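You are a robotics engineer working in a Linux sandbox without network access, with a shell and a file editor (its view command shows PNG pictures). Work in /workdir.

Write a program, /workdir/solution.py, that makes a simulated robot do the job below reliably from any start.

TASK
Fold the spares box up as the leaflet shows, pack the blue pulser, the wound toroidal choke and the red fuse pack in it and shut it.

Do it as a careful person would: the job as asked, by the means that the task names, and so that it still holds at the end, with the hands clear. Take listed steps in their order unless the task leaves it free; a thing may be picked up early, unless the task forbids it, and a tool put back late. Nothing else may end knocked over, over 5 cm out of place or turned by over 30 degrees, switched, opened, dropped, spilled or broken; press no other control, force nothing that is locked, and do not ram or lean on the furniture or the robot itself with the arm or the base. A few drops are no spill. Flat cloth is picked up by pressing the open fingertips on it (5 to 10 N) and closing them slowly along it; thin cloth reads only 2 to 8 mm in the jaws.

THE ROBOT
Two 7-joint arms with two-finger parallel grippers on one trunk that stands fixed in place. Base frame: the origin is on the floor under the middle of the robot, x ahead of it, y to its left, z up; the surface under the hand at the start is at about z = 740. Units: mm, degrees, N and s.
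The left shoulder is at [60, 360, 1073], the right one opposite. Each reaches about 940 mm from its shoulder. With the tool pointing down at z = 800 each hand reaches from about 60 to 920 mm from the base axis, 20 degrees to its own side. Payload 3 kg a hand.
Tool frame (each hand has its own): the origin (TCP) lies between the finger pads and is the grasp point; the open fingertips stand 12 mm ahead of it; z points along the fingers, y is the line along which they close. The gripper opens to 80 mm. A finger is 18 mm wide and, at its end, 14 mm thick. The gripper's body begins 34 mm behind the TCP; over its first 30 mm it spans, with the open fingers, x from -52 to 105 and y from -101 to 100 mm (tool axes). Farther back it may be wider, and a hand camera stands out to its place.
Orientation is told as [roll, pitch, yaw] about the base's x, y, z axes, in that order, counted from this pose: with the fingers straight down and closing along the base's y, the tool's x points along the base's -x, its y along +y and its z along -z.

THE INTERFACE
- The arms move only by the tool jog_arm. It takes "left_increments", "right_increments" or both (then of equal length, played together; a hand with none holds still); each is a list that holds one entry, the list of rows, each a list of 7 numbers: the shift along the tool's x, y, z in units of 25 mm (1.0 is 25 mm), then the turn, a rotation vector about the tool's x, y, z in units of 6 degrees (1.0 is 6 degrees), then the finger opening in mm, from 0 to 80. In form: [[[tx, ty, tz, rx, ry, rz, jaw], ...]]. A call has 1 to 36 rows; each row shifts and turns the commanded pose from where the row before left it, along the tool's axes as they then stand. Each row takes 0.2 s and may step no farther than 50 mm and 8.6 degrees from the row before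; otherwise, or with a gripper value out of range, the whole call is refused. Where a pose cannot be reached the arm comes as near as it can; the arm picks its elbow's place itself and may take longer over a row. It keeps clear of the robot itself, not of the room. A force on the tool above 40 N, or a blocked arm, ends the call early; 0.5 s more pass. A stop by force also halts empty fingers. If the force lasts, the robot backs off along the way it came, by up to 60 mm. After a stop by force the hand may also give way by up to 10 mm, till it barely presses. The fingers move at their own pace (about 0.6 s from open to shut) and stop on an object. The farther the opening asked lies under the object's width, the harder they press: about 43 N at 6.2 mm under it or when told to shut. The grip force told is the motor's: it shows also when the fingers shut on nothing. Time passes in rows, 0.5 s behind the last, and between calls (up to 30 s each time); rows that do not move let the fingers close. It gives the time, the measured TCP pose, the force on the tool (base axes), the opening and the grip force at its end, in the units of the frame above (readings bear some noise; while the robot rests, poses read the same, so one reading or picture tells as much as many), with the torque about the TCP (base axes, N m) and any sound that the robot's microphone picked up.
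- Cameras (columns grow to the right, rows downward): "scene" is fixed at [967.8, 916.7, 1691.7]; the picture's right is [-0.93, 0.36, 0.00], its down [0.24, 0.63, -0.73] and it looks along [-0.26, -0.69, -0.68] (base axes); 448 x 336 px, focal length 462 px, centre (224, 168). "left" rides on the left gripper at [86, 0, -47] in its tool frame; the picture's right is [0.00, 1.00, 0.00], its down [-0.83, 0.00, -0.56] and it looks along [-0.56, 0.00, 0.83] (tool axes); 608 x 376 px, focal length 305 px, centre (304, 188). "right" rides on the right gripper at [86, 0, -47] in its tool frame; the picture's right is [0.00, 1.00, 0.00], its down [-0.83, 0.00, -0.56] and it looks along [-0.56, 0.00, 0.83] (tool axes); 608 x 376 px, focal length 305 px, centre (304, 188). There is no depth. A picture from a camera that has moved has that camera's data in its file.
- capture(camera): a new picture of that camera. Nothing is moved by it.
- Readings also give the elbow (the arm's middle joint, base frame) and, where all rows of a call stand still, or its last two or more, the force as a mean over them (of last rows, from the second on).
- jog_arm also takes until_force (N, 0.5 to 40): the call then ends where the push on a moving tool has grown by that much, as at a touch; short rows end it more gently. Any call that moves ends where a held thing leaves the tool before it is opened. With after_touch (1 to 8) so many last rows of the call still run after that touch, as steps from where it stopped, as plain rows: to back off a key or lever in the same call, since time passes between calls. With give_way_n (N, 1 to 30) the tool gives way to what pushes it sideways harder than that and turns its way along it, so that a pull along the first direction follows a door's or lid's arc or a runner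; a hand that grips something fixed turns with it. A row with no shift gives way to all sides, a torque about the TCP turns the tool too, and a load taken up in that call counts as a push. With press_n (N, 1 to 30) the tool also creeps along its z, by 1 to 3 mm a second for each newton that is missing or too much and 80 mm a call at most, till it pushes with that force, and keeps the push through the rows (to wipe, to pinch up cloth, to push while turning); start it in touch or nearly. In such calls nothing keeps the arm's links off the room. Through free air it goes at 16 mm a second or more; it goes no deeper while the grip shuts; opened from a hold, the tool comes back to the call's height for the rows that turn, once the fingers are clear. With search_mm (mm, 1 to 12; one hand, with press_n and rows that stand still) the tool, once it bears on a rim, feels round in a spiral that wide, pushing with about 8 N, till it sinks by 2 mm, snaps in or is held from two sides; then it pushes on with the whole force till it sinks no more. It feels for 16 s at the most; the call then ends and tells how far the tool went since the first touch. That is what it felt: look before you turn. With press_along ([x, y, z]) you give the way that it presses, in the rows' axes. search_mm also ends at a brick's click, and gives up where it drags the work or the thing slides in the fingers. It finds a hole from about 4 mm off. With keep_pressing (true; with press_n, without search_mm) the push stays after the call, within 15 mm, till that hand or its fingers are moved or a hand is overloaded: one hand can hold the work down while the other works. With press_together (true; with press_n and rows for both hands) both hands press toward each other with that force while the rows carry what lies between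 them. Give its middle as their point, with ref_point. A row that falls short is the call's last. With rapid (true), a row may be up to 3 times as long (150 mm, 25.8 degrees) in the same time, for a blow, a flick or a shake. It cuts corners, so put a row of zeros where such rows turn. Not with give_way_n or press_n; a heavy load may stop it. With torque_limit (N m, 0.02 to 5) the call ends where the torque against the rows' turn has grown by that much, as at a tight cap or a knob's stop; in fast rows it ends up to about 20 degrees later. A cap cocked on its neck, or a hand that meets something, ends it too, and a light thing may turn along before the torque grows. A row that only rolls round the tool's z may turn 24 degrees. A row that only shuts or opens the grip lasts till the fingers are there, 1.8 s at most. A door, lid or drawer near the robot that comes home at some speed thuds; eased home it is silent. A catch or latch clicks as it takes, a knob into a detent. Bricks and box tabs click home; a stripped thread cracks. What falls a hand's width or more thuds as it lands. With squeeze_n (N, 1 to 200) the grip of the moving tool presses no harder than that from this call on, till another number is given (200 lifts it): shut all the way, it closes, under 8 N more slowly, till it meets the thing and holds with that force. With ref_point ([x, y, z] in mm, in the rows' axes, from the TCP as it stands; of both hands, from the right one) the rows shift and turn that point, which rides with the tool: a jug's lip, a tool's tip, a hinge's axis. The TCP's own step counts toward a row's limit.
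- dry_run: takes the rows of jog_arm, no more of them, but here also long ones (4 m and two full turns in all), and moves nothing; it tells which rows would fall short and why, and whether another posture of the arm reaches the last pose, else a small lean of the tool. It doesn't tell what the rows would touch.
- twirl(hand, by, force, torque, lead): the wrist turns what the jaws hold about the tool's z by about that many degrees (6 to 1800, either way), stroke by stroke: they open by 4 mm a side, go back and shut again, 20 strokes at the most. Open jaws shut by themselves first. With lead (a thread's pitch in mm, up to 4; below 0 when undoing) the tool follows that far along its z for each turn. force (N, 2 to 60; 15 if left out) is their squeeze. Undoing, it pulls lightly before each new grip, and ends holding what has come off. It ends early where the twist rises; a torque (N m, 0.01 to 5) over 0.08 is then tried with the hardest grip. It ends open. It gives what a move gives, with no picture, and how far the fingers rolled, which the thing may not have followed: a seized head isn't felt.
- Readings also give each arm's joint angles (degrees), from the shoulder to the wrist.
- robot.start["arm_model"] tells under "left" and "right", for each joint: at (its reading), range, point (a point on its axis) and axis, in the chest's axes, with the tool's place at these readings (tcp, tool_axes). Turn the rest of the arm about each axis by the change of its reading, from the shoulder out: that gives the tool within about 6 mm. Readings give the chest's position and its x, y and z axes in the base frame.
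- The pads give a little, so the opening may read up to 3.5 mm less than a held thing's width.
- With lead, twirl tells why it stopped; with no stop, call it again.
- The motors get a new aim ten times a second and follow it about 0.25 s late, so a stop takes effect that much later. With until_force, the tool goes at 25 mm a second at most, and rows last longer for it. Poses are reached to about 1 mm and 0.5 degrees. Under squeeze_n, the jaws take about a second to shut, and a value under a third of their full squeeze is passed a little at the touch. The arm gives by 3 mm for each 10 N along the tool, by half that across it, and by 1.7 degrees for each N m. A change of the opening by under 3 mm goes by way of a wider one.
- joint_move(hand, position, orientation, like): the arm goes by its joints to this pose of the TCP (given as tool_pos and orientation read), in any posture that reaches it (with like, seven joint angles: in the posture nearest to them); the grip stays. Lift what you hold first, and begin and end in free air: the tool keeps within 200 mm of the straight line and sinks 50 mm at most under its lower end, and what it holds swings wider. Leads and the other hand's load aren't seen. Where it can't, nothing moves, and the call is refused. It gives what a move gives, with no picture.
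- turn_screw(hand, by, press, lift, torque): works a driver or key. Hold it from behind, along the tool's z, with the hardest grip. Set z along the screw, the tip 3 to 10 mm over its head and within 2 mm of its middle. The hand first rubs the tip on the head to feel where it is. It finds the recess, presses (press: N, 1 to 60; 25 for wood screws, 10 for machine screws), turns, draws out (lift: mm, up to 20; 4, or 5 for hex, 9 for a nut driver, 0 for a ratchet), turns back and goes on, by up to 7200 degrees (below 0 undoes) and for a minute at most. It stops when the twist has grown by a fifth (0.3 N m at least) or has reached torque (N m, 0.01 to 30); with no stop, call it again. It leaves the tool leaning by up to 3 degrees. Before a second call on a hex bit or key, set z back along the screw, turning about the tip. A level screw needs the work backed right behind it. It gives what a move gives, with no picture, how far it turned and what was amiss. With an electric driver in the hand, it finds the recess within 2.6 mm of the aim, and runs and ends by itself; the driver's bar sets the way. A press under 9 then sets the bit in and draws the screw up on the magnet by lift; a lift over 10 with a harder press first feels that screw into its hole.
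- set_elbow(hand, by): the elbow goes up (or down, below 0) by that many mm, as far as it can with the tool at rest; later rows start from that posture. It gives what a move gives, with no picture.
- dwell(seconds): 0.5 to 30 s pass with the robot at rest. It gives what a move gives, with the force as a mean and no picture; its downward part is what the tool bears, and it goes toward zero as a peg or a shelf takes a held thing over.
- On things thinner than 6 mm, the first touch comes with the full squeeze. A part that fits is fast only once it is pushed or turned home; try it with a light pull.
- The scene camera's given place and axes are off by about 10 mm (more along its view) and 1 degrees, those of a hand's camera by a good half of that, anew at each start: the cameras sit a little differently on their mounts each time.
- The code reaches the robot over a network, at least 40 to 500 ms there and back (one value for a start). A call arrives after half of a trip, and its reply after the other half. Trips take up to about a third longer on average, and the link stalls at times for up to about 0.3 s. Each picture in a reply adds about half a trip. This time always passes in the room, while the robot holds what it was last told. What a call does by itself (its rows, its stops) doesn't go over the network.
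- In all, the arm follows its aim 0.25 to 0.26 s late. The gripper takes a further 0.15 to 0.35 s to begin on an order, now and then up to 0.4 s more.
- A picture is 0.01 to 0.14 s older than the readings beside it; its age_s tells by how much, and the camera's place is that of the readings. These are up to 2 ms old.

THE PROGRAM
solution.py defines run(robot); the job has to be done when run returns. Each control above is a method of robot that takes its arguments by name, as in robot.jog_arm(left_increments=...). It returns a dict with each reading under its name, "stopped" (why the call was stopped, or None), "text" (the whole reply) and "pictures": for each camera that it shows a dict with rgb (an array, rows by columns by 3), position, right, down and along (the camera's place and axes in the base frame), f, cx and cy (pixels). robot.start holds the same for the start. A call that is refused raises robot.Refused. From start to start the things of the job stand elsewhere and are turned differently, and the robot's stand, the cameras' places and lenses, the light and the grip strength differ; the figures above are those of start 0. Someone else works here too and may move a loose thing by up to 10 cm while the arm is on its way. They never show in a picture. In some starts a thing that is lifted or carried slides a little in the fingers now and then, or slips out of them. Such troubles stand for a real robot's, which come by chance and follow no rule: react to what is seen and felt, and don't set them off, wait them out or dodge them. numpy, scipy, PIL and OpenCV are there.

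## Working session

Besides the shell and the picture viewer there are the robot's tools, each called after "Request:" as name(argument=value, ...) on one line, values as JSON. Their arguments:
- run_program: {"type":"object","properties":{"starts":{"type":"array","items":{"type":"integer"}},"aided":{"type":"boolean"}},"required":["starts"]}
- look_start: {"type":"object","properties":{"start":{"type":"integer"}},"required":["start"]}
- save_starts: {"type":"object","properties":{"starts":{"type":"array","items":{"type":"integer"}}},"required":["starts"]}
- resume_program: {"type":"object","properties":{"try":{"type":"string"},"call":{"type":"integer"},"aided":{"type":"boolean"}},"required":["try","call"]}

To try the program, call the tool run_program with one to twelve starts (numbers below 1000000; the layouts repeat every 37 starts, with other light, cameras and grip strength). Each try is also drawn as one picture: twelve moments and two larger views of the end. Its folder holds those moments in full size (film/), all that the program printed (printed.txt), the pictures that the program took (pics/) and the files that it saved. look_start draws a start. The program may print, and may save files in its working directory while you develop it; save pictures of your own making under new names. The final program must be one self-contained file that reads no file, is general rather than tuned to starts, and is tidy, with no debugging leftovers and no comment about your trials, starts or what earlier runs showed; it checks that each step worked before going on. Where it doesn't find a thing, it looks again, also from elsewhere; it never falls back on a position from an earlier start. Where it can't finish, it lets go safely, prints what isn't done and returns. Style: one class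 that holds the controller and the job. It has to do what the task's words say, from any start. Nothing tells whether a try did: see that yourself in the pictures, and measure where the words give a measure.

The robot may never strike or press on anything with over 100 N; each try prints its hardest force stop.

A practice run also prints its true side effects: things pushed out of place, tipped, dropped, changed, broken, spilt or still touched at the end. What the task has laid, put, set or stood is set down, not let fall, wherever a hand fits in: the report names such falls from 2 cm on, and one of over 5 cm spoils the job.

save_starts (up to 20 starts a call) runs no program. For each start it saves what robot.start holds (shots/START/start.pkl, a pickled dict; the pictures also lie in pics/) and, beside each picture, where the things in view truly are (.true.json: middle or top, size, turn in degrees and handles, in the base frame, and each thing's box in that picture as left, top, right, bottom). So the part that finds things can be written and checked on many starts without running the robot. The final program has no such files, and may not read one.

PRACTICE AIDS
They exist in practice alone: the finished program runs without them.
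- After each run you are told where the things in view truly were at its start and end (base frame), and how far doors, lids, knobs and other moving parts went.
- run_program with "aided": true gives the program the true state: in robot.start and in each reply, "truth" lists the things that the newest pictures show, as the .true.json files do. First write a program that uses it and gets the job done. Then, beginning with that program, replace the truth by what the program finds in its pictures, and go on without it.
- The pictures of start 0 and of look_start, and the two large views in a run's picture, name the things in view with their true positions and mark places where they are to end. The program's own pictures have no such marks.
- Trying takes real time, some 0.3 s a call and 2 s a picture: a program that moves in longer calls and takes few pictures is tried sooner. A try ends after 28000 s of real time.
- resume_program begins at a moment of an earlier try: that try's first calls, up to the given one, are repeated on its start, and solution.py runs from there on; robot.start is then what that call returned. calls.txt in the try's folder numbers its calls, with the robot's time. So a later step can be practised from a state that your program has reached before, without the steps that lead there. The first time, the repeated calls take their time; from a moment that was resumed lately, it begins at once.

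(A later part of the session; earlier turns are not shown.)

Request:
run_program(starts=[277,281,282,283,285,287,288,289,290,291,292,293], aided=true)

```text
start 277: the program ran to its end; ended at 574 s after 264 calls; force stops 3, the hardest at 40 N; side effects: none; picture: runs/126_start277/film.png
truly, at the start (base frame, mm): spares box middle [608.0, 199.0, 741.0], turned -48.0 degrees; blue pulser middle [750.0, 54.0, 750.0], turned -2.0 degrees; spares box inside top [610.0, 201.0, 743.0], turned -48.0 degrees; wound toroidal choke middle [654.0, -23.0, 750.0], turned 31.0 degrees; red fuse pack middle [758.0, -168.0, 750.0], turned -35.0 degrees; spares box left front ear middle [460.0, 209.0, 741.0], turned to -0.0 degrees (shut 90.0, open 0.0); spares box left side middle [538.0, 278.0, 741.0], turned to 0.0 degrees (shut 90.0, open 0.0); spares box front wall middle [531.0, 131.0, 741.0], turned to -0.0 degrees (shut 90.0, open 0.0); spares box wall top middle [511.0, 113.0, 741.0], turned to -0.0 degrees (shut 90.0, open 0.0); spares box left back ear middle [615.0, 347.0, 741.0], turned to 0.0 degrees (shut 90.0, open 0.0); spares box inner wall middle [490.0, 95.0, 741.0], turned to 0.0 degrees (shut 90.0, open 0.0); spares box back wall middle [685.0, 268.0, 741.0], turned to -0.0 degrees (shut 90.0, open 0.0); spares box right front ear middle [600.0, 51.0, 741.0], turned to -0.0 degrees (shut 90.0, open 0.0); spares box right side middle [678.0, 120.0, 741.0], turned to 0.0 degrees (shut 90.0, open 0.0); spares box left lid wing middle [698.0, 406.0, 741.0], turned to 0.0 degrees (shut 90.0, open 0.0); spares box lid middle [759.0, 333.0, 741.0], turned to 0.0 degrees (shut 90.0, open 0.0)
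truly, at the end (base frame, mm): spares box wall top middle [417.0, -33.0, 790.0], turned to 83.7 degrees (shut 90.0, open 0.0); spares box lid middle [476.0, 24.0, 787.0], turned to 92.6 degrees (shut 90.0, open 0.0); spares box inner wall middle [420.0, -30.0, 767.0], turned to 95.4 degrees (shut 90.0, open 0.0); spares box front wall middle [415.0, -35.0, 766.0], turned to 89.4 degrees (shut 90.0, open 0.0); spares box lid flap middle [423.0, -28.0, 765.0], turned to 87.5 degrees (shut 90.0, open 0.0); spares box back wall middle [529.0, 75.0, 766.0], turned to 89.2 degrees (shut 90.0, open 0.0); spares box right lid wing middle [526.0, -32.0, 769.0], turned to 98.5 degrees (shut 90.0, open 0.0); spares box right side middle [528.0, -39.0, 766.0], turned to 90.1 degrees (shut 90.0, open 0.0); spares box left lid wing middle [422.0, 75.0, 769.0], turned to 98.4 degrees (shut 90.0, open 0.0); spares box left side middle [415.0, 79.0, 766.0], turned to 89.4 degrees (shut 90.0, open 0.0)
truly, parts that move: spares box left front ear turns from 90 (shut) to 0 (open) degrees: -0 at the start, -15.6 to 95.2 on the way, 89.6 at the end; spares box left side turns from 90 (shut) to 0 (open) degrees: 0 at the start, 0 to 140.5 on the way, 89.4 at the end; spares box front wall turns from 90 (shut) to 0 (open) degrees: -0 at the start, -0.2 to 90.7 on the way, 89.4 at the end; spares box wall top turns from 90 (shut) to 0 (open) degrees: -0 at the start, -0 to 86.8 on the way, 83.7 at the end; spares box left back ear turns from 90 (shut) to 0 (open) degrees: 0 at the start, -15.6 to 94 on the way, 89.5 at the end; spares box inner wall turns from 90 (shut) to 0 (open) degrees: 0 at the start, 0 to 131.1 on the way, 95.4 at the end; spares box back wall turns from 90 (shut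) to 0 (open) degrees: -0 at the start, -0.7 to 90.5 on the way, 89.2 at the end; spares box right front ear turns from 90 (shut) to 0 (open) degrees: -0 at the start, -65.3 to 92.5 on the way, 89.6 at the end

start 281: the program ran to its end; ended at 831 s after 381 calls; force stops 13, the hardest at 49 N; side effects: none; picture: runs/126_start281/film.png
truly, at the start (base frame, mm): spares box middle [417.0, 5.0, 741.0], turned -65.0 degrees; blue pulser middle [834.0, -250.0, 750.0], turned 176.0 degrees; spares box inside top [418.0, 6.0, 743.0], turned -65.0 degrees; wound toroidal choke middle [573.0, -161.0, 750.0], turned 178.0 degrees; red fuse pack middle [294.0, -193.0, 750.0], turned -1.0 degrees; leaflet middle [508.0, -371.0, 873.0], turned 179.0 degrees; spares box left lid wing middle [561.0, 179.0, 741.0], turned to 0.0 degrees (shut 90.0, open 0.0); spares box lid middle [599.0, 91.0, 741.0], turned to -0.0 degrees (shut 90.0, open 0.0); spares box lid flap middle [683.0, 132.0, 741.0], turned to 0.0 degrees (shut 90.0, open 0.0); spares box left back ear middle [464.0, 144.0, 741.0], turned to 0.0 degrees (shut 90.0, open 0.0); spares box back wall middle [510.0, 49.0, 741.0], turned to -0.0 degrees (shut 90.0, open 0.0); spares box right lid wing middle [642.0, 7.0, 741.0], turned to 0.0 degrees (shut 90.0, open 0.0); spares box right back ear middle [555.0, -46.0, 741.0], turned to 0.0 degrees (shut 90.0, open 0.0); spares box left side middle [372.0, 101.0, 741.0], turned to 0.0 degrees (shut 90.0, open 0.0); spares box right side middle [462.0, -90.0, 741.0], turned to -0.0 degrees (shut 90.0, open 0.0); spares box left front ear middle [277.0, 55.0, 741.0], turned to -0.0 degrees (shut 90.0, open 0.0)
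truly, at the end (base frame, mm): spares box wall top middle [361.0, -35.0, 790.0], turned to 82.4 degrees (shut 90.0, open 0.0); spares box lid middle [435.0, 3.0, 790.0], turned to 92.5 degrees (shut 90.0, open 0.0); spares box lid flap middle [368.0, -31.0, 770.0], turned to 87.1 degrees (shut 90.0, open 0.0); spares box inner wall middle [364.0, -33.0, 767.0], turned to 96.7 degrees (shut 90.0, open 0.0); spares box front wall middle [358.0, -37.0, 766.0], turned to 89.4 degrees (shut 90.0, open 0.0); spares box back wall middle [500.0, 36.0, 766.0], turned to 87.4 degrees (shut 90.0, open 0.0); spares box right lid wing middle [466.0, -65.0, 771.0], turned to 98.8 degrees (shut 90.0, open 0.0); spares box right side middle [466.0, -73.0, 766.0], turned to 90.6 degrees (shut 90.0, open 0.0); spares box left lid wing middle [398.0, 67.0, 771.0], turned to 99.0 degrees (shut 90.0, open 0.0); spares box left side middle [391.0, 72.0, 766.0], turned to 89.3 degrees (shut 90.0, open 0.0); leaflet middle [508.0, -371.0, 873.0], turned 179.0 degrees
truly, parts that move: spares box left lid wing turns from 90 (shut) to 0 (open) degrees: 0 at the start, -0.4 to 172 on the way, 99 at the end; spares box lid turns from 90 (shut) to 0 (open) degrees: -0 at the start, -1.5 to 92.5 on the way, 92.5 at the end; spares box lid flap turns from 90 (shut) to 0 (open) degrees: 0 at the start, 0 to 122.3 on the way, 87.1 at the end; spares box left back ear turns from 90 (shut) to 0 (open) degrees: 0 at the start, -55.5 to 101.2 on the way, 89.4 at the end; spares box back wall turns from 90 (shut) to 0 (open) degrees: -0 at the start, -2.2 to 90.5 on the way, 87.4 at the end; spares box right lid wing turns from 90 (shut) to 0 (open) degrees: 0 at the start, 0 to 172 on the way, 98.8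 at the end; spares box right back ear turns from 90 (shut) to 0 (open) degrees: 0 at the start, -61.1 to 101.9 on the way, 89.5 at the end; spares box left side turns from 90 (shut) to 0 (open) degrees: 0 at the start, 0 to 154 on the way, 89.3 at the end

start 282: the program ran to its end; ended at 586 s after 273 calls; force stops 0; side effects: none; picture: runs/126_start282/film.png
truly, at the start (base frame, mm): spares box middle [525.0, 0.0, 741.0], turned -70.0 degrees; blue pulser middle [599.0, -208.0, 750.0], turned 85.0 degrees; spares box inside top [526.0, 1.0, 743.0], turned -70.0 degrees; wound toroidal choke middle [836.0, -74.0, 750.0], turned 24.0 degrees; red fuse pack middle [513.0, -249.0, 750.0], turned 12.0 degrees; spares box left side middle [489.0, 99.0, 741.0], turned to 0.0 degrees (shut 90.0, open 0.0); spares box left back ear middle [586.0, 134.0, 741.0], turned to 0.0 degrees (shut 90.0, open 0.0); leaflet middle [670.0, -408.0, 873.0], turned 178.0 degrees; spares box left front ear middle [390.0, 64.0, 741.0], turned to -0.0 degrees (shut 90.0, open 0.0); spares box back wall middle [622.0, 35.0, 741.0], turned to -0.0 degrees (shut 90.0, open 0.0); spares box left lid wing middle [685.0, 159.0, 741.0], turned to 0.0 degrees (shut 90.0, open 0.0); spares box right front ear middle [462.0, -135.0, 741.0], turned to -0.0 degrees (shut 90.0, open 0.0); spares box front wall middle [427.0, -35.0, 741.0], turned to -0.0 degrees (shut 90.0, open 0.0); spares box lid middle [714.0, 68.0, 741.0], turned to -0.0 degrees (shut 90.0, open 0.0); spares box wall top middle [402.0, -44.0, 741.0], turned to -0.0 degrees (shut 90.0, open 0.0); spares box inner wall middle [376.0, -53.0, 741.0], turned to 0.0 degrees (shut 90.0, open 0.0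)
truly, at the end (base frame, mm): spares box middle [492.0, -23.0, 741.0], turned -70.0 degrees; spares box wall top middle [421.0, -49.0, 790.0], turned to 83.6 degrees (shut 90.0, open 0.0); spares box lid middle [498.0, -21.0, 788.0], turned to 92.5 degrees (shut 90.0, open 0.0); spares box inner wall middle [424.0, -48.0, 767.0], turned to 95.5 degrees (shut 90.0, open 0.0); spares box lid flap middle [428.0, -46.0, 766.0], turned to 87.5 degrees (shut 90.0, open 0.0); spares box front wall middle [418.0, -50.0, 766.0], turned to 89.4 degrees (shut 90.0, open 0.0); spares box back wall middle [567.0, 5.0, 766.0], turned to 88.9 degrees (shut 90.0, open 0.0); spares box right lid wing middle [521.0, -91.0, 769.0], turned to 98.8 degrees (shut 90.0, open 0.0); spares box right side middle [520.0, -99.0, 766.0], turned to 89.5 degrees (shut 90.0, open 0.0); spares box left lid wing middle [469.0, 48.0, 769.0], turned to 98.5 degrees (shut 90.0, open 0.0); spares box left side middle [464.0, 54.0, 766.0], turned to 89.4 degrees (shut 90.0, open 0.0); leaflet middle [670.0, -408.0, 873.0], turned 178.0 degrees
truly, parts that move: spares box left side turns from 90 (shut) to 0 (open) degrees: 0 at the start, 0 to 150.7 on the way, 89.4 at the end; spares box left back ear turns from 90 (shut) to 0 (open) degrees: 0 at the start, -43.1 to 94.6 on the way, 89.5 at the end; spares box left front ear turns from 90 (shut) to 0 (open) degrees: -0 at the start, -43.2 to 90.2 on the way, 89.6 at the end; spares box back wall turns from 90 (shut) to 0 (open) degrees: -0 at the start, -1 to 90.5 on the way, 88.9 at the end; spares box left lid wing turns from 90 (shut) to 0 (open) degrees: 0 at the start, 0 to 172 on the way, 98.5 at the end; spares box right front ear turns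 from 90 (shut) to 0 (open) degrees: -0 at the start, -63.3 to 90.2 on the way, 89.6 at the end; spares box front wall turns from 90 (shut) to 0 (open) degrees: -0 at the start, -0.2 to 90.7 on the way, 89.4 at the end; spares box lid turns from 90 (shut) to 0 (open) degrees: -0 at the start, -0.5 to 92.5 on the way, 92.5 at the end

start 283: the program ran to its end; ended at 680 s after 268 calls; force stops 0; side effects: none; picture: runs/126_start283/film.png
truly, at the start (base frame, mm): spares box middle [611.0, 152.0, 741.0], turned -62.0 degrees; blue pulser middle [796.0, 35.0, 750.0], turned 28.0 degrees; spares box inside top [613.0, 153.0, 743.0], turned -62.0 degrees; wound toroidal choke middle [757.0, -169.0, 750.0], turned 102.0 degrees; red fuse pack middle [742.0, -64.0, 750.0], turned 167.0 degrees; spares box left side middle [561.0, 245.0, 741.0], turned to -0.0 degrees (shut 90.0, open 0.0); spares box left back ear middle [652.0, 293.0, 741.0], turned to 0.0 degrees (shut 90.0, open 0.0); spares box left front ear middle [469.0, 195.0, 741.0], turned to -0.0 degrees (shut 90.0, open 0.0); spares box left lid wing middle [746.0, 332.0, 741.0], turned to 0.0 degrees (shut 90.0, open 0.0); spares box back wall middle [702.0, 201.0, 741.0], turned to -0.0 degrees (shut 90.0, open 0.0); spares box front wall middle [520.0, 103.0, 741.0], turned to -0.0 degrees (shut 90.0, open 0.0); spares box lid middle [789.0, 247.0, 741.0], turned to 0.0 degrees (shut 90.0, open 0.0); spares box wall top middle [496.0, 90.0, 741.0], turned to -0.0 degrees (shut 90.0, open 0.0); spares box right front ear middle [569.0, 9.0, 741.0], turned to -0.0 degrees (shut 90.0, open 0.0); spares box inner wall middle [472.0, 77.0, 741.0], turned to 0.0 degrees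 (shut 90.0, open 0.0); spares box right side middle [661.0, 59.0, 741.0], turned to 0.0 degrees (shut 90.0, open 0.0)
truly, at the end (base frame, mm): spares box wall top middle [419.0, 32.0, 790.0], turned to 83.5 degrees (shut 90.0, open 0.0); spares box lid middle [490.0, 74.0, 789.0], turned to 91.9 degrees (shut 90.0, open 0.0); spares box lid flap middle [426.0, 36.0, 768.0], turned to 88.0 degrees (shut 90.0, open 0.0); spares box inner wall middle [423.0, 34.0, 767.0], turned to 95.6 degrees (shut 90.0, open 0.0); spares box front wall middle [417.0, 30.0, 766.0], turned to 89.4 degrees (shut 90.0, open 0.0); spares box back wall middle [553.0, 112.0, 766.0], turned to 88.7 degrees (shut 90.0, open 0.0); spares box right lid wing middle [526.0, 9.0, 771.0], turned to 99.1 degrees (shut 90.0, open 0.0); spares box right side middle [527.0, 1.0, 766.0], turned to 90.1 degrees (shut 90.0, open 0.0); spares box left lid wing middle [449.0, 136.0, 771.0], turned to 99.1 degrees (shut 90.0, open 0.0); spares box left side middle [442.0, 141.0, 766.0], turned to 89.2 degrees (shut 90.0, open 0.0)
truly, parts that move: spares box left side turns from 90 (shut) to 0 (open) degrees: -0 at the start, -0 to 149.3 on the way, 89.2 at the end; spares box left back ear turns from 90 (shut) to 0 (open) degrees: 0 at the start, -37.8 to 95.9 on the way, 89.5 at the end; spares box left front ear turns from 90 (shut) to 0 (open) degrees: -0 at the start, -37.9 to 90.5 on the way, 89.6 at the end; spares box left lid wing turns from 90 (shut) to 0 (open) degrees: 0 at the start, 0 to 172 on the way, 99.1 at the end; spares box back wall turns from 90 (shut) to 0 (open) degrees: -0 at the start, -1.1 to 90.5 on the way, 88.7 at the end; spares box front wall turns from 90 (shut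) to 0 (open) degrees: -0 at the start, -0.1 to 90.7 on the way, 89.4 at the end; spares box lid turns from 90 (shut) to 0 (open) degrees: 0 at the start, -0.4 to 91.9 on the way, 91.9 at the end; spares box wall top turns from 90 (shut) to 0 (open) degrees: -0 at the start, -0 to 87 on the way, 83.5 at the end

start 285: the program ran to its end; ended at 616 s after 281 calls; force stops 0; side effects: none; picture: runs/126_start285/film.png
truly, at the start (base frame, mm): spares box middle [500.0, 29.0, 741.0], turned -80.0 degrees; blue pulser middle [779.0, -253.0, 750.0], turned 70.0 degrees; spares box inside top [501.0, 29.0, 743.0], turned -80.0 degrees; wound toroidal choke middle [560.0, -166.0, 750.0], turned 163.0 degrees; red fuse pack middle [380.0, -193.0, 750.0], turned -108.0 degrees; leaflet middle [480.0, -372.0, 873.0], turned -172.0 degrees; spares box left back ear middle [582.0, 150.0, 741.0], turned to 0.0 degrees (shut 90.0, open 0.0); spares box left lid wing middle [684.0, 158.0, 741.0], turned to 0.0 degrees (shut 90.0, open 0.0); spares box back wall middle [601.0, 47.0, 741.0], turned to -0.0 degrees (shut 90.0, open 0.0); spares box lid middle [698.0, 64.0, 741.0], turned to 0.0 degrees (shut 90.0, open 0.0); spares box left side middle [481.0, 133.0, 741.0], turned to 0.0 degrees (shut 90.0, open 0.0); spares box lid flap middle [790.0, 80.0, 741.0], turned to 0.0 degrees (shut 90.0, open 0.0); spares box right lid wing middle [717.0, -30.0, 741.0], turned to 0.0 degrees (shut 90.0, open 0.0); spares box right back ear middle [619.0, -57.0, 741.0], turned to 0.0 degrees (shut 90.0, open 0.0); spares box right side middle [518.0, -75.0, 741.0], turned to 0.0 degrees (shut 90.0, open 0.0); spares box left front ear middle [378.0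, 114.0, 741.0], turned to -0.0 degrees (shut 90.0, open 0.0)
truly, at the end (base frame, mm): spares box wall top middle [372.0, -10.0, 790.0], turned to 82.0 degrees (shut 90.0, open 0.0); spares box lid middle [452.0, 9.0, 790.0], turned to 92.2 degrees (shut 90.0, open 0.0); spares box lid flap middle [380.0, -8.0, 771.0], turned to 87.4 degrees (shut 90.0, open 0.0); spares box inner wall middle [375.0, -9.0, 767.0], turned to 97.1 degrees (shut 90.0, open 0.0); spares box front wall middle [368.0, -11.0, 766.0], turned to 89.5 degrees (shut 90.0, open 0.0); spares box back wall middle [523.0, 26.0, 766.0], turned to 87.4 degrees (shut 90.0, open 0.0); spares box right lid wing middle [467.0, -64.0, 772.0], turned to 98.8 degrees (shut 90.0, open 0.0); spares box right side middle [464.0, -72.0, 766.0], turned to 90.0 degrees (shut 90.0, open 0.0); spares box left lid wing middle [432.0, 80.0, 772.0], turned to 98.9 degrees (shut 90.0, open 0.0); spares box left side middle [426.0, 87.0, 766.0], turned to 89.3 degrees (shut 90.0, open 0.0); leaflet middle [480.0, -372.0, 873.0], turned -172.0 degrees; small toroid middle [922.0, 45.0, 757.0], turned 180.0 degrees
truly, parts that move: spares box left back ear turns from 90 (shut) to 0 (open) degrees: 0 at the start, -51.2 to 93.8 on the way, 89.4 at the end; spares box left lid wing turns from 90 (shut) to 0 (open) degrees: 0 at the start, 0 to 172 on the way, 98.9 at the end; spares box back wall turns from 90 (shut) to 0 (open) degrees: -0 at the start, -0.6 to 90.5 on the way, 87.4 at the end; spares box lid turns from 90 (shut) to 0 (open) degrees: 0 at the start, -0.2 to 92.2 on the way, 92.2 at the end; spares box left side turns from 90 (shut) to 0 (open) degrees: 0 at the start, 0 to 152.8 on the way, 89.3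 at the end; spares box lid flap turns from 90 (shut) to 0 (open) degrees: 0 at the start, 0 to 121.5 on the way, 87.4 at the end; spares box right lid wing turns from 90 (shut) to 0 (open) degrees: 0 at the start, 0 to 172 on the way, 98.8 at the end; spares box right back ear turns from 90 (shut) to 0 (open) degrees: 0 at the start, -55.8 to 95.5 on the way, 89.4 at the end

start 287: the program ran to its end; ended at 746 s after 310 calls; force stops 0; side effects: none; picture: runs/126_start287/film.png
truly, at the start (base frame, mm): spares box middle [538.0, 7.0, 741.0], turned -75.0 degrees; blue pulser middle [852.0, -108.0, 750.0], turned -98.0 degrees; spares box inside top [539.0, 7.0, 743.0], turned -75.0 degrees; wound toroidal choke middle [317.0, -93.0, 750.0], turned 67.0 degrees; red fuse pack middle [320.0, -167.0, 750.0], turned 87.0 degrees; spares box left back ear middle [610.0, 135.0, 741.0], turned to 0.0 degrees (shut 90.0, open 0.0); leaflet middle [582.0, -371.0, 873.0], turned 177.0 degrees; spares box left lid wing middle [711.0, 151.0, 741.0], turned to 0.0 degrees (shut 90.0, open 0.0); spares box left side middle [511.0, 109.0, 741.0], turned to 0.0 degrees (shut 90.0, open 0.0); spares box back wall middle [637.0, 33.0, 741.0], turned to -0.0 degrees (shut 90.0, open 0.0); spares box lid middle [732.0, 58.0, 741.0], turned to 0.0 degrees (shut 90.0, open 0.0); spares box left front ear middle [409.0, 82.0, 741.0], turned to -0.0 degrees (shut 90.0, open 0.0); spares box right front ear middle [463.0, -122.0, 741.0], turned to -0.0 degrees (shut 90.0, open 0.0); spares box lid flap middle [823.0, 82.0, 741.0], turned to 0.0 degrees (shut 90.0, open 0.0); spares box right back ear middle [664.0, -69.0, 741.0], turned to 0.0 degrees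 (shut 90.0, open 0.0); spares box front wall middle [438.0, -20.0, 741.0], turned to -0.0 degrees (shut 90.0, open 0.0)
truly, at the end (base frame, mm): spares box wall top middle [390.0, -43.0, 790.0], turned to 84.0 degrees (shut 90.0, open 0.0); spares box lid middle [468.0, -19.0, 787.0], turned to 92.5 degrees (shut 90.0, open 0.0); spares box inner wall middle [394.0, -42.0, 767.0], turned to 95.1 degrees (shut 90.0, open 0.0); spares box lid flap middle [397.0, -41.0, 765.0], turned to 87.5 degrees (shut 90.0, open 0.0); spares box front wall middle [387.0, -44.0, 766.0], turned to 89.4 degrees (shut 90.0, open 0.0); spares box back wall middle [539.0, 2.0, 766.0], turned to 89.2 degrees (shut 90.0, open 0.0); spares box right lid wing middle [487.0, -91.0, 769.0], turned to 98.9 degrees (shut 90.0, open 0.0); spares box right side middle [486.0, -99.0, 766.0], turned to 89.7 degrees (shut 90.0, open 0.0); spares box left lid wing middle [444.0, 51.0, 769.0], turned to 99.1 degrees (shut 90.0, open 0.0); spares box left side middle [439.0, 57.0, 766.0], turned to 89.4 degrees (shut 90.0, open 0.0); leaflet middle [582.0, -371.0, 873.0], turned 177.0 degrees; small toroid middle [942.0, 52.0, 757.0], turned 178.0 degrees
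truly, parts that move: spares box left back ear turns from 90 (shut) to 0 (open) degrees: 0 at the start, -47.8 to 96.5 on the way, 89.5 at the end; spares box left lid wing turns from 90 (shut) to 0 (open) degrees: 0 at the start, 0 to 172 on the way, 99.1 at the end; spares box left side turns from 90 (shut) to 0 (open) degrees: 0 at the start, 0 to 151.9 on the way, 89.4 at the end; spares box back wall turns from 90 (shut) to 0 (open) degrees: -0 at the start, -1 to 90.5 on the way, 89.2 at the end; spares box lid turns from 90 (shut) to 0 (open) degrees: 0 at the start, -0.3 to 92.5 on the way, 92.5 at the end; spares box left front ear turns from 90 (shut) to 0 (open) degrees: -0 at the start, -47.8 to 90.1 on the way, 89.6 at the end; spares box right front ear turns from 90 (shut) to 0 (open) degrees: -0 at the start, -65.1 to 91.5 on the way, 89.6 at the end; spares box lid flap turns from 90 (shut) to 0 (open) degrees: 0 at the start, 0 to 122.7 on the way, 87.5 at the end

start 288: the program ran to its end; ended at 727 s after 306 calls; force stops 3, the hardest at 40 N; side effects: none; picture: runs/126_start288/film.png
truly, at the start (base frame, mm): spares box middle [605.0, 81.0, 741.0], turned -15.0 degrees; blue pulser middle [843.0, 30.0, 750.0], turned -132.0 degrees; spares box inside top [605.0, 82.0, 743.0], turned -15.0 degrees; wound toroidal choke middle [772.0, -35.0, 750.0], turned -105.0 degrees; red fuse pack middle [463.0, -132.0, 750.0], turned -49.0 degrees; spares box inner wall middle [565.0, -72.0, 741.0], turned to 0.0 degrees (shut 90.0, open 0.0); spares box wall top middle [572.0, -46.0, 741.0], turned to -0.0 degrees (shut 90.0, open 0.0); spares box lid middle [655.0, 275.0, 741.0], turned to -0.0 degrees (shut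 90.0, open 0.0); spares box left lid wing middle [564.0, 302.0, 741.0], turned to 0.0 degrees (shut 90.0, open 0.0); spares box front wall middle [579.0, -19.0, 741.0], turned to -0.0 degrees (shut 90.0, open 0.0); spares box lid flap middle [679.0, 366.0, 741.0], turned to 0.0 degrees (shut 90.0, open 0.0); leaflet middle [833.0, -201.0, 873.0], turned -138.0 degrees; spares box right front ear middle [680.0, -48.0, 741.0], turned to -0.0 degrees (shut 90.0, open 0.0); spares box back wall middle [631.0, 181.0, 741.0], turned to -0.0 degrees (shut 90.0, open 0.0); spares box right lid wing middle [748.0, 254.0, 741.0], turned to 0.0 degrees (shut 90.0, open 0.0); spares box left back ear middle [529.0, 207.0, 741.0], turned to 0.0 degrees (shut 90.0, open 0.0)
truly, at the end (base frame, mm): spares box wall top middle [550.0, -154.0, 790.0], turned to 81.3 degrees (shut 90.0, open 0.0); spares box lid middle [574.0, -74.0, 789.0], turned to 92.8 degrees (shut 90.0, open 0.0); spares box lid flap middle [552.0, -146.0, 769.0], turned to 86.8 degrees (shut 90.0, open 0.0); spares box inner wall middle [551.0, -150.0, 767.0], turned to 97.8 degrees (shut 90.0, open 0.0); spares box front wall middle [549.0, -157.0, 766.0], turned to 89.5 degrees (shut 90.0, open 0.0); spares box back wall middle [596.0, -4.0, 766.0], turned to 87.4 degrees (shut 90.0, open 0.0); spares box right lid wing middle [644.0, -99.0, 771.0], turned to 98.2 degrees (shut 90.0, open 0.0); spares box right side middle [650.0, -105.0, 766.0], turned to 89.8 degrees (shut 90.0, open 0.0); spares box left lid wing middle [502.0, -55.0, 771.0], turned to 97.9 degrees (shut 90.0, open 0.0); spares box left side middle [494.0, -57.0, 766.0], turned to 89.2 degrees (shut 90.0, open 0.0); leaflet middle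 [833.0, -201.0, 873.0], turned -138.0 degrees
truly, parts that move: spares box inner wall turns from 90 (shut) to 0 (open) degrees: 0 at the start, 0 to 129.2 on the way, 97.8 at the end; spares box wall top turns from 90 (shut) to 0 (open) degrees: -0 at the start, -0 to 86.6 on the way, 81.3 at the end; spares box lid turns from 90 (shut) to 0 (open) degrees: -0 at the start, -0.3 to 92.8 on the way, 92.8 at the end; spares box left lid wing turns from 90 (shut) to 0 (open) degrees: 0 at the start, 0 to 172 on the way, 97.9 at the end; spares box front wall turns from 90 (shut) to 0 (open) degrees: -0 at the start, -0.1 to 90.7 on the way, 89.5 at the end; spares box lid flap turns from 90 (shut) to 0 (open) degrees: 0 at the start, 0 to 121.6 on the way, 86.8 at the end; spares box right front ear turns from 90 (shut) to 0 (open) degrees: -0 at the start, -37.2 to 91 on the way, 89.6 at the end; spares box back wall turns from 90 (shut) to 0 (open) degrees: -0 at the start, -0.9 to 90.5 on the way, 87.4 at the end

start 289: the program ran to its end; ended at 712 s after 382 calls; force stops 3, the hardest at 40 N; side effects: none; picture: runs/126_start289/film.png
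truly, at the start (base frame, mm): spares box middle [506.0, 39.0, 741.0], turned -77.0 degrees; blue pulser middle [861.0, 107.0, 750.0], turned 12.0 degrees; spares box inside top [508.0, 40.0, 743.0], turned -77.0 degrees; wound toroidal choke middle [670.0, -108.0, 750.0], turned 26.0 degrees; red fuse pack middle [565.0, -218.0, 750.0], turned 1.0 degrees; spares box left back ear middle [583.0, 165.0, 741.0], turned to 0.0 degrees (shut 90.0, open 0.0); spares box left side middle [482.0, 142.0, 741.0], turned to -0.0 degrees (shut 90.0, open 0.0); spares box left lid wing middle [684.0, 178.0, 741.0], turned to 0.0 degrees (shut 90.0, open 0.0); spares box back wall middle [607.0, 62.0, 741.0], turned to -0.0 degrees (shut 90.0, open 0.0); spares box left front ear middle [380.0, 119.0, 741.0], turned to -0.0 degrees (shut 90.0, open 0.0); spares box lid middle [702.0, 84.0, 741.0], turned to 0.0 degrees (shut 90.0, open 0.0); spares box right front ear middle [427.0, -87.0, 741.0], turned to -0.0 degrees (shut 90.0, open 0.0); spares box front wall middle [405.0, 16.0, 741.0], turned to -0.0 degrees (shut 90.0, open 0.0); spares box right side middle [529.0, -64.0, 741.0], turned to 0.0 degrees (shut 90.0, open 0.0); spares box lid flap middle [793.0, 105.0, 741.0], turned to 0.0 degrees (shut 90.0, open 0.0); spares box wall top middle [379.0, 10.0, 741.0], turned to -0.0 degrees (shut 90.0, open 0.0)
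truly, at the end (base frame, mm): spares box middle [440.0, 18.0, 741.0], turned -76.0 degrees; blue pulser middle [501.0, -97.0, 750.0], turned 103.0 degrees; spares box inside top [441.0, 19.0, 743.0], turned -76.0 degrees; wound toroidal choke middle [430.0, -114.0, 750.0], turned -166.0 degrees; red fuse pack middle [565.0, -218.0, 750.0], turned 1.0 degrees; spares box right side middle [460.0, -60.0, 766.0], turned to 91.5 degrees (shut 90.0, open 0.0); spares box right back ear middle [527.0, -15.0, 765.0], turned to 88.0 degrees (shut 90.0, open 0.0); spares box right lid wing middle [634.0, -10.0, 816.0], turned to 97.9 degrees (shut 90.0, open 0.0); spares box wall top middle [366.0, 0.0, 790.0], turned to 85.5 degrees (shut 90.0, open 0.0); spares box inner wall middle [370.0, 1.0, 766.0], turned to 93.7 degrees (shut 90.0, open 0.0); spares box back wall middle [537.0, 43.0, 753.0], turned to 28.1 degrees (shut 90.0, open 0.0); spares box front wall middle [363.0, -1.0, 766.0], turned to 89.4 degrees (shut 90.0, open 0.0); spares box lid middle [621.0, 64.0, 799.0], turned to -0.4 degrees (shut 90.0, open 0.0); spares box left back ear middle [500.0, 90.0, 766.0], turned to 88.5 degrees (shut 90.0, open 0.0); spares box lid flap middle [683.0, 80.0, 852.0], turned to 66.7 degrees (shut 90.0, open 0.0); spares box left side middle [420.0, 98.0, 766.0], turned to 89.1 degrees (shut 90.0, open 0.0)
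truly, parts that move: spares box left back ear turns from 90 (shut) to 0 (open) degrees: 0 at the start, -53.4 to 94.2 on the way, 88.5 at the end; spares box left side turns from 90 (shut) to 0 (open) degrees: -0 at the start, -0 to 153.4 on the way, 89.1 at the end; spares box left lid wing turns from 90 (shut) to 0 (open) degrees: 0 at the start, 0 to 172 on the way, 98.5 at the end; spares box back wall turns from 90 (shut) to 0 (open) degrees: -0 at the start, -0.7 to 89.7 on the way, 28.1 at the end; spares box left front ear turns from 90 (shut) to 0 (open) degrees: -0 at the start, -53.4 to 90.2 on the way, 89.6 at the end; spares box lid turns from 90 (shut) to 0 (open) degrees: 0 at the start, -0.4 to 7.4 on the way, -0.4 at the end; spares box right front ear turns from 90 (shut) to 0 (open) degrees: -0 at the start, -57.9 to 90.2 on the way, 89.6 at the end; spares box front wall turns from 90 (shut) to 0 (open) degrees: -0 at the start, -0.2 to 90.6 on the way, 89.4 at the end

start 290: the program ran to its end; ended at 704 s after 282 calls; force stops 2, the hardest at 40 N; side effects: none; picture: runs/126_start290/film.png
truly, at the start (base frame, mm): spares box middle [417.0, -20.0, 741.0], turned -66.0 degrees; blue pulser middle [828.0, -119.0, 750.0], turned 31.0 degrees; spares box inside top [419.0, -20.0, 743.0], turned -66.0 degrees; wound toroidal choke middle [608.0, -153.0, 750.0], turned -55.0 degrees; red fuse pack middle [461.0, -198.0, 750.0], turned -124.0 degrees; leaflet middle [547.0, -369.0, 873.0], turned -173.0 degrees; spares box right front ear middle [364.0, -159.0, 741.0], turned to -0.0 degrees (shut 90.0, open 0.0); spares box right side middle [460.0, -117.0, 741.0], turned to -0.0 degrees (shut 90.0, open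 0.0); spares box left lid wing middle [566.0, 150.0, 741.0], turned to 0.0 degrees (shut 90.0, open 0.0); spares box left back ear middle [469.0, 118.0, 741.0], turned to 0.0 degrees (shut 90.0, open 0.0); spares box lid middle [601.0, 61.0, 741.0], turned to -0.0 degrees (shut 90.0, open 0.0); spares box back wall middle [512.0, 21.0, 741.0], turned to -0.0 degrees (shut 90.0, open 0.0); spares box right back ear middle [554.0, -75.0, 741.0], turned to 0.0 degrees (shut 90.0, open 0.0); spares box lid flap middle [687.0, 99.0, 741.0], turned to 0.0 degrees (shut 90.0, open 0.0); spares box front wall middle [323.0, -62.0, 741.0], turned to -0.0 degrees (shut 90.0, open 0.0); spares box wall top middle [298.0, -73.0, 741.0], turned to -0.0 degrees (shut 90.0, open 0.0)
truly, at the end (base frame, mm): spares box wall top middle [364.0, -60.0, 790.0], turned to 84.0 degrees (shut 90.0, open 0.0); spares box lid middle [439.0, -24.0, 789.0], turned to 93.2 degrees (shut 90.0, open 0.0); spares box lid flap middle [371.0, -57.0, 768.0], turned to 86.5 degrees (shut 90.0, open 0.0); spares box inner wall middle [367.0, -59.0, 767.0], turned to 95.1 degrees (shut 90.0, open 0.0); spares box front wall middle [361.0, -62.0, 766.0], turned to 89.4 degrees (shut 90.0, open 0.0); spares box back wall middle [504.0, 8.0, 766.0], turned to 87.4 degrees (shut 90.0, open 0.0); spares box right lid wing middle [469.0, -92.0, 770.0], turned to 99.0 degrees (shut 90.0, open 0.0); spares box right side middle [468.0, -100.0, 766.0], turned to 90.3 degrees (shut 90.0, open 0.0); spares box left lid wing middle [404.0, 41.0, 770.0], turned to 98.8 degrees (shut 90.0, open 0.0); spares box left side middle [396.0, 46.0, 766.0], turned to 89.4 degrees (shut 90.0, open 0.0); leaflet middle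 [547.0, -369.0, 873.0], turned -173.0 degrees
truly, parts that move: spares box right front ear turns from 90 (shut) to 0 (open) degrees: -0 at the start, -61.5 to 93.5 on the way, 89.6 at the end; spares box right side turns from 90 (shut) to 0 (open) degrees: -0 at the start, -0 to 155.8 on the way, 90.3 at the end; spares box left lid wing turns from 90 (shut) to 0 (open) degrees: 0 at the start, 0 to 172 on the way, 98.8 at the end; spares box left back ear turns from 90 (shut) to 0 (open) degrees: 0 at the start, -54.2 to 95.3 on the way, 89.4 at the end; spares box lid turns from 90 (shut) to 0 (open) degrees: -0 at the start, -0.4 to 93.2 on the way, 93.2 at the end; spares box back wall turns from 90 (shut) to 0 (open) degrees: -0 at the start, -1.1 to 90.5 on the way, 87.4 at the end; spares box right back ear turns from 90 (shut) to 0 (open) degrees: 0 at the start, -61.5 to 93.7 on the way, 89.4 at the end; spares box lid flap turns from 90 (shut) to 0 (open) degrees: 0 at the start, 0 to 121.9 on the way, 86.5 at the end

start 291: the program ran to its end; ended at 714 s after 308 calls; force stops 3, the hardest at 40 N; side effects: none; picture: runs/126_start291/film.png
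truly, at the start (base frame, mm): spares box middle [547.0, 3.0, 741.0], turned -16.0 degrees; blue pulser middle [688.0, -129.0, 750.0], turned -130.0 degrees; spares box inside top [547.0, 4.0, 743.0], turned -16.0 degrees; wound toroidal choke middle [794.0, 117.0, 750.0], turned -22.0 degrees; red fuse pack middle [556.0, -258.0, 750.0], turned 1.0 degrees; spares box lid middle [603.0, 196.0, 741.0], turned to -0.0 degrees (shut 90.0, open 0.0); spares box right lid wing middle [696.0, 172.0, 741.0], turned to 0.0 degrees (shut 90.0, open 0.0); spares box lid flap middle [629.0, 286.0, 741.0], turned to 0.0 degrees (shut 90.0, open 0.0); spares box left lid wing middle [512.0, 226.0, 741.0], turned to 0.0 degrees (shut 90.0, open 0.0); spares box back wall middle [576.0, 102.0, 741.0], turned to -0.0 degrees (shut 90.0, open 0.0); spares box right back ear middle [677.0, 72.0, 741.0], turned to 0.0 degrees (shut 90.0, open 0.0); spares box left back ear middle [474.0, 131.0, 741.0], turned to 0.0 degrees (shut 90.0, open 0.0); spares box inner wall middle [503.0, -149.0, 741.0], turned to 0.0 degrees (shut 90.0, open 0.0); spares box wall top middle [510.0, -123.0, 741.0], turned to -0.0 degrees (shut 90.0, open 0.0); spares box right front ear middle [619.0, -128.0, 741.0], turned to -0.0 degrees (shut 90.0, open 0.0); spares box front wall middle [518.0, -97.0, 741.0], turned to -0.0 degrees (shut 90.0, open 0.0)
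truly, at the end (base frame, mm): spares box wall top middle [522.0, -132.0, 790.0], turned to 85.0 degrees (shut 90.0, open 0.0); spares box lid flap middle [525.0, -124.0, 770.0], turned to 87.1 degrees (shut 90.0, open 0.0); spares box lid middle [547.0, -52.0, 790.0], turned to 92.5 degrees (shut 90.0, open 0.0); spares box inner wall middle [523.0, -128.0, 766.0], turned to 94.1 degrees (shut 90.0, open 0.0); spares box front wall middle [521.0, -135.0, 766.0], turned to 89.4 degrees (shut 90.0, open 0.0); spares box back wall middle [569.0, 17.0, 766.0], turned to 87.4 degrees (shut 90.0, open 0.0); spares box right lid wing middle [617.0, -77.0, 771.0], turned to 98.3 degrees (shut 90.0, open 0.0); spares box right side middle [623.0, -83.0, 766.0], turned to 89.7 degrees (shut 90.0, open 0.0); spares box left lid wing middle [475.0, -33.0, 771.0], turned to 98.6 degrees (shut 90.0, open 0.0); spares box left side middle [467.0, -35.0, 766.0], turned to 89.2 degrees (shut 90.0, open 0.0); leaflet middle [855.0, -192.0, 873.0], turned -135.0 degrees
truly, parts that move: spares box lid turns from 90 (shut) to 0 (open) degrees: -0 at the start, -0.5 to 92.5 on the way, 92.5 at the end; spares box right lid wing turns from 90 (shut) to 0 (open) degrees: 0 at the start, 0 to 171.4 on the way, 98.3 at the end; spares box lid flap turns from 90 (shut) to 0 (open) degrees: 0 at the start, 0 to 115.4 on the way, 87.1 at the end; spares box left lid wing turns from 90 (shut) to 0 (open) degrees: 0 at the start, -0.1 to 172 on the way, 98.6 at the end; spares box back wall turns from 90 (shut) to 0 (open) degrees: -0 at the start, -0.9 to 90.5 on the way, 87.4 at the end; spares box right back ear turns from 90 (shut) to 0 (open) degrees: 0 at the start, -60.7 to 93.8 on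 the way, 89.4 at the end; spares box left back ear turns from 90 (shut) to 0 (open) degrees: 0 at the start, -39 to 95.3 on the way, 89.4 at the end; spares box inner wall turns from 90 (shut) to 0 (open) degrees: 0 at the start, 0 to 130.5 on the way, 94.1 at the end

start 292: the program ran to its end; ended at 705 s after 283 calls; force stops 2, the hardest at 40 N; side effects: none; picture: runs/126_start292/film.png
truly, at the start (base frame, mm): spares box middle [404.0, 2.0, 741.0], turned -67.0 degrees; blue pulser middle [835.0, -155.0, 750.0], turned 126.0 degrees; spares box inside top [405.0, 3.0, 743.0], turned -67.0 degrees; wound toroidal choke middle [612.0, -149.0, 750.0], turned -85.0 degrees; red fuse pack middle [521.0, -192.0, 750.0], turned -15.0 degrees; leaflet middle [648.0, -357.0, 873.0], turned -178.0 degrees; spares box left lid wing middle [554.0, 170.0, 741.0], turned to 0.0 degrees (shut 90.0, open 0.0); spares box left back ear middle [457.0, 139.0, 741.0], turned to 0.0 degrees (shut 90.0, open 0.0); spares box lid middle [589.0, 81.0, 741.0], turned to -0.0 degrees (shut 90.0, open 0.0); spares box back wall middle [499.0, 42.0, 741.0], turned to -0.0 degrees (shut 90.0, open 0.0); spares box left side middle [362.0, 99.0, 741.0], turned to 0.0 degrees (shut 90.0, open 0.0); spares box lid flap middle [675.0, 118.0, 741.0], turned to 0.0 degrees (shut 90.0, open 0.0); spares box right front ear middle [349.0, -136.0, 741.0], turned to -0.0 degrees (shut 90.0, open 0.0); spares box right lid wing middle [629.0, -6.0, 741.0], turned to 0.0 degrees (shut 90.0, open 0.0); spares box right side middle [445.0, -95.0, 741.0], turned to -0.0 degrees (shut 90.0, open 0.0); spares box right back ear middle [540.0, -55.0, 741.0], turned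 to 0.0 degrees (shut 90.0, open 0.0)
truly, at the end (base frame, mm): spares box wall top middle [341.0, -36.0, 790.0], turned to 83.7 degrees (shut 90.0, open 0.0); spares box lid middle [418.0, -3.0, 791.0], turned to 91.7 degrees (shut 90.0, open 0.0); spares box lid flap middle [349.0, -33.0, 772.0], turned to 87.8 degrees (shut 90.0, open 0.0); spares box inner wall middle [345.0, -35.0, 767.0], turned to 95.4 degrees (shut 90.0, open 0.0); spares box front wall middle [338.0, -38.0, 766.0], turned to 89.4 degrees (shut 90.0, open 0.0); spares box back wall middle [485.0, 26.0, 766.0], turned to 87.3 degrees (shut 90.0, open 0.0); spares box right lid wing middle [444.0, -72.0, 773.0], turned to 98.9 degrees (shut 90.0, open 0.0); spares box right side middle [444.0, -81.0, 766.0], turned to 90.2 degrees (shut 90.0, open 0.0); spares box left lid wing middle [385.0, 63.0, 773.0], turned to 99.0 degrees (shut 90.0, open 0.0); spares box left side middle [378.0, 69.0, 766.0], turned to 89.3 degrees (shut 90.0, open 0.0); leaflet middle [648.0, -357.0, 873.0], turned -178.0 degrees
truly, parts that move: spares box left lid wing turns from 90 (shut) to 0 (open) degrees: 0 at the start, 0 to 172 on the way, 99 at the end; spares box left back ear turns from 90 (shut) to 0 (open) degrees: 0 at the start, -59.9 to 93.3 on the way, 89.4 at the end; spares box lid turns from 90 (shut) to 0 (open) degrees: -0 at the start, -0.9 to 91.7 on the way, 91.7 at the end; spares box back wall turns from 90 (shut) to 0 (open) degrees: -0 at the start, -1.4 to 90.5 on the way, 87.3 at the end; spares box left side turns from 90 (shut) to 0 (open) degrees: 0 at the start, 0 to 155.3 on the way, 89.3 at the end; spares box lid flap turns from 90 (shut) to 0 (open) degrees: 0 at the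 start, 0 to 123.2 on the way, 87.8 at the end; spares box right front ear turns from 90 (shut) to 0 (open) degrees: -0 at the start, -61 to 90.1 on the way, 89.6 at the end; spares box right lid wing turns from 90 (shut) to 0 (open) degrees: 0 at the start, 0 to 172 on the way, 98.9 at the end

start 293: the program ran to its end; ended at 754 s after 354 calls; force stops 5, the hardest at 49 N; side effects: none; picture: runs/126_start293/film.png
truly, at the start (base frame, mm): spares box middle [578.0, 49.0, 741.0], turned -32.0 degrees; blue pulser middle [728.0, -38.0, 750.0], turned -127.0 degrees; spares box inside top [578.0, 51.0, 743.0], turned -32.0 degrees; wound toroidal choke middle [803.0, 18.0, 750.0], turned 108.0 degrees; red fuse pack middle [538.0, -208.0, 750.0], turned -62.0 degrees; spares box left back ear middle [544.0, 192.0, 741.0], turned to 0.0 degrees (shut 90.0, open 0.0); spares box left lid wing middle [607.0, 273.0, 741.0], turned to 0.0 degrees (shut 90.0, open 0.0); spares box back wall middle [633.0, 136.0, 741.0], turned to -0.0 degrees (shut 90.0, open 0.0); spares box lid middle [686.0, 219.0, 741.0], turned to 0.0 degrees (shut 90.0, open 0.0); spares box left side middle [488.0, 106.0, 741.0], turned to 0.0 degrees (shut 90.0, open 0.0); spares box lid flap middle [736.0, 298.0, 741.0], turned to 0.0 degrees (shut 90.0, open 0.0); spares box right back ear middle [722.0, 79.0, 741.0], turned to 0.0 degrees (shut 90.0, open 0.0); spares box right lid wing middle [768.0, 171.0, 741.0], turned to 0.0 degrees (shut 90.0, open 0.0); leaflet middle [841.0, -227.0, 873.0], turned -135.0 degrees; spares box left front ear middle [432.0, 17.0, 741.0], turned to -0.0 degrees (shut 90.0, open 0.0); spares box right side middle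 [667.0, -7.0, 741.0], turned to 0.0 degrees (shut 90.0, open 0.0)
truly, at the end (base frame, mm): spares box middle [529.0, -85.0, 741.0], turned -35.0 degrees; blue pulser middle [532.0, -116.0, 753.0], turned 145.0 degrees; spares box inside top [530.0, -84.0, 743.0], turned -35.0 degrees; wound toroidal choke middle [576.0, -66.0, 753.0], turned 144.0 degrees; red fuse pack middle [508.0, -59.0, 753.0], turned 145.0 degrees; spares box lid flap middle [576.0, -17.0, 933.0], turned to -67.0 degrees (shut 90.0, open 0.0); spares box lid middle [579.0, -13.0, 850.0], turned to 55.4 degrees (shut 90.0, open 0.0); spares box left lid wing middle [507.0, 15.0, 848.0], turned to 96.4 degrees (shut 90.0, open 0.0); spares box wall top middle [486.0, -148.0, 790.0], turned to 83.7 degrees (shut 90.0, open 0.0); spares box right lid wing middle [630.0, -70.0, 848.0], turned to 96.9 degrees (shut 90.0, open 0.0); spares box inner wall middle [488.0, -145.0, 767.0], turned to 95.4 degrees (shut 90.0, open 0.0); spares box front wall middle [484.0, -151.0, 766.0], turned to 89.4 degrees (shut 90.0, open 0.0); spares box left back ear middle [528.0, 8.0, 765.0], turned to 88.9 degrees (shut 90.0, open 0.0); spares box back wall middle [583.0, -8.0, 760.0], turned to 50.9 degrees (shut 90.0, open 0.0); spares box right side middle [595.0, -131.0, 766.0], turned to 91.6 degrees (shut 90.0, open 0.0); spares box right back ear middle [617.0, -53.0, 765.0], turned to 89.0 degrees (shut 90.0, open 0.0)
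truly, parts that move: spares box left back ear turns from 90 (shut) to 0 (open) degrees: 0 at the start, -43.1 to 96.1 on the way, 88.9 at the end; spares box left lid wing turns from 90 (shut) to 0 (open) degrees: 0 at the start, -0.1 to 172 on the way, 96.4 at the end; spares box back wall turns from 90 (shut) to 0 (open) degrees: -0 at the start, -0.6 to 90.5 on the way, 50.9 at the end; spares box lid turns from 90 (shut) to 0 (open) degrees: 0 at the start, -0.4 to 83.5 on the way, 55.4 at the end; spares box left side turns from 90 (shut) to 0 (open) degrees: 0 at the start, 0 to 150.6 on the way, 91.6 at the end; spares box lid flap turns from 90 (shut) to 0 (open) degrees: 0 at the start, -126.7 to 92.2 on the way, -67 at the end; spares box right back ear turns from 90 (shut) to 0 (open) degrees: 0 at the start, -31.3 to 98.9 on the way, 89 at the end; spares box right lid wing turns from 90 (shut) to 0 (open) degrees: 0 at the start, 0 to 171.9 on the way, 96.9 at the end
```

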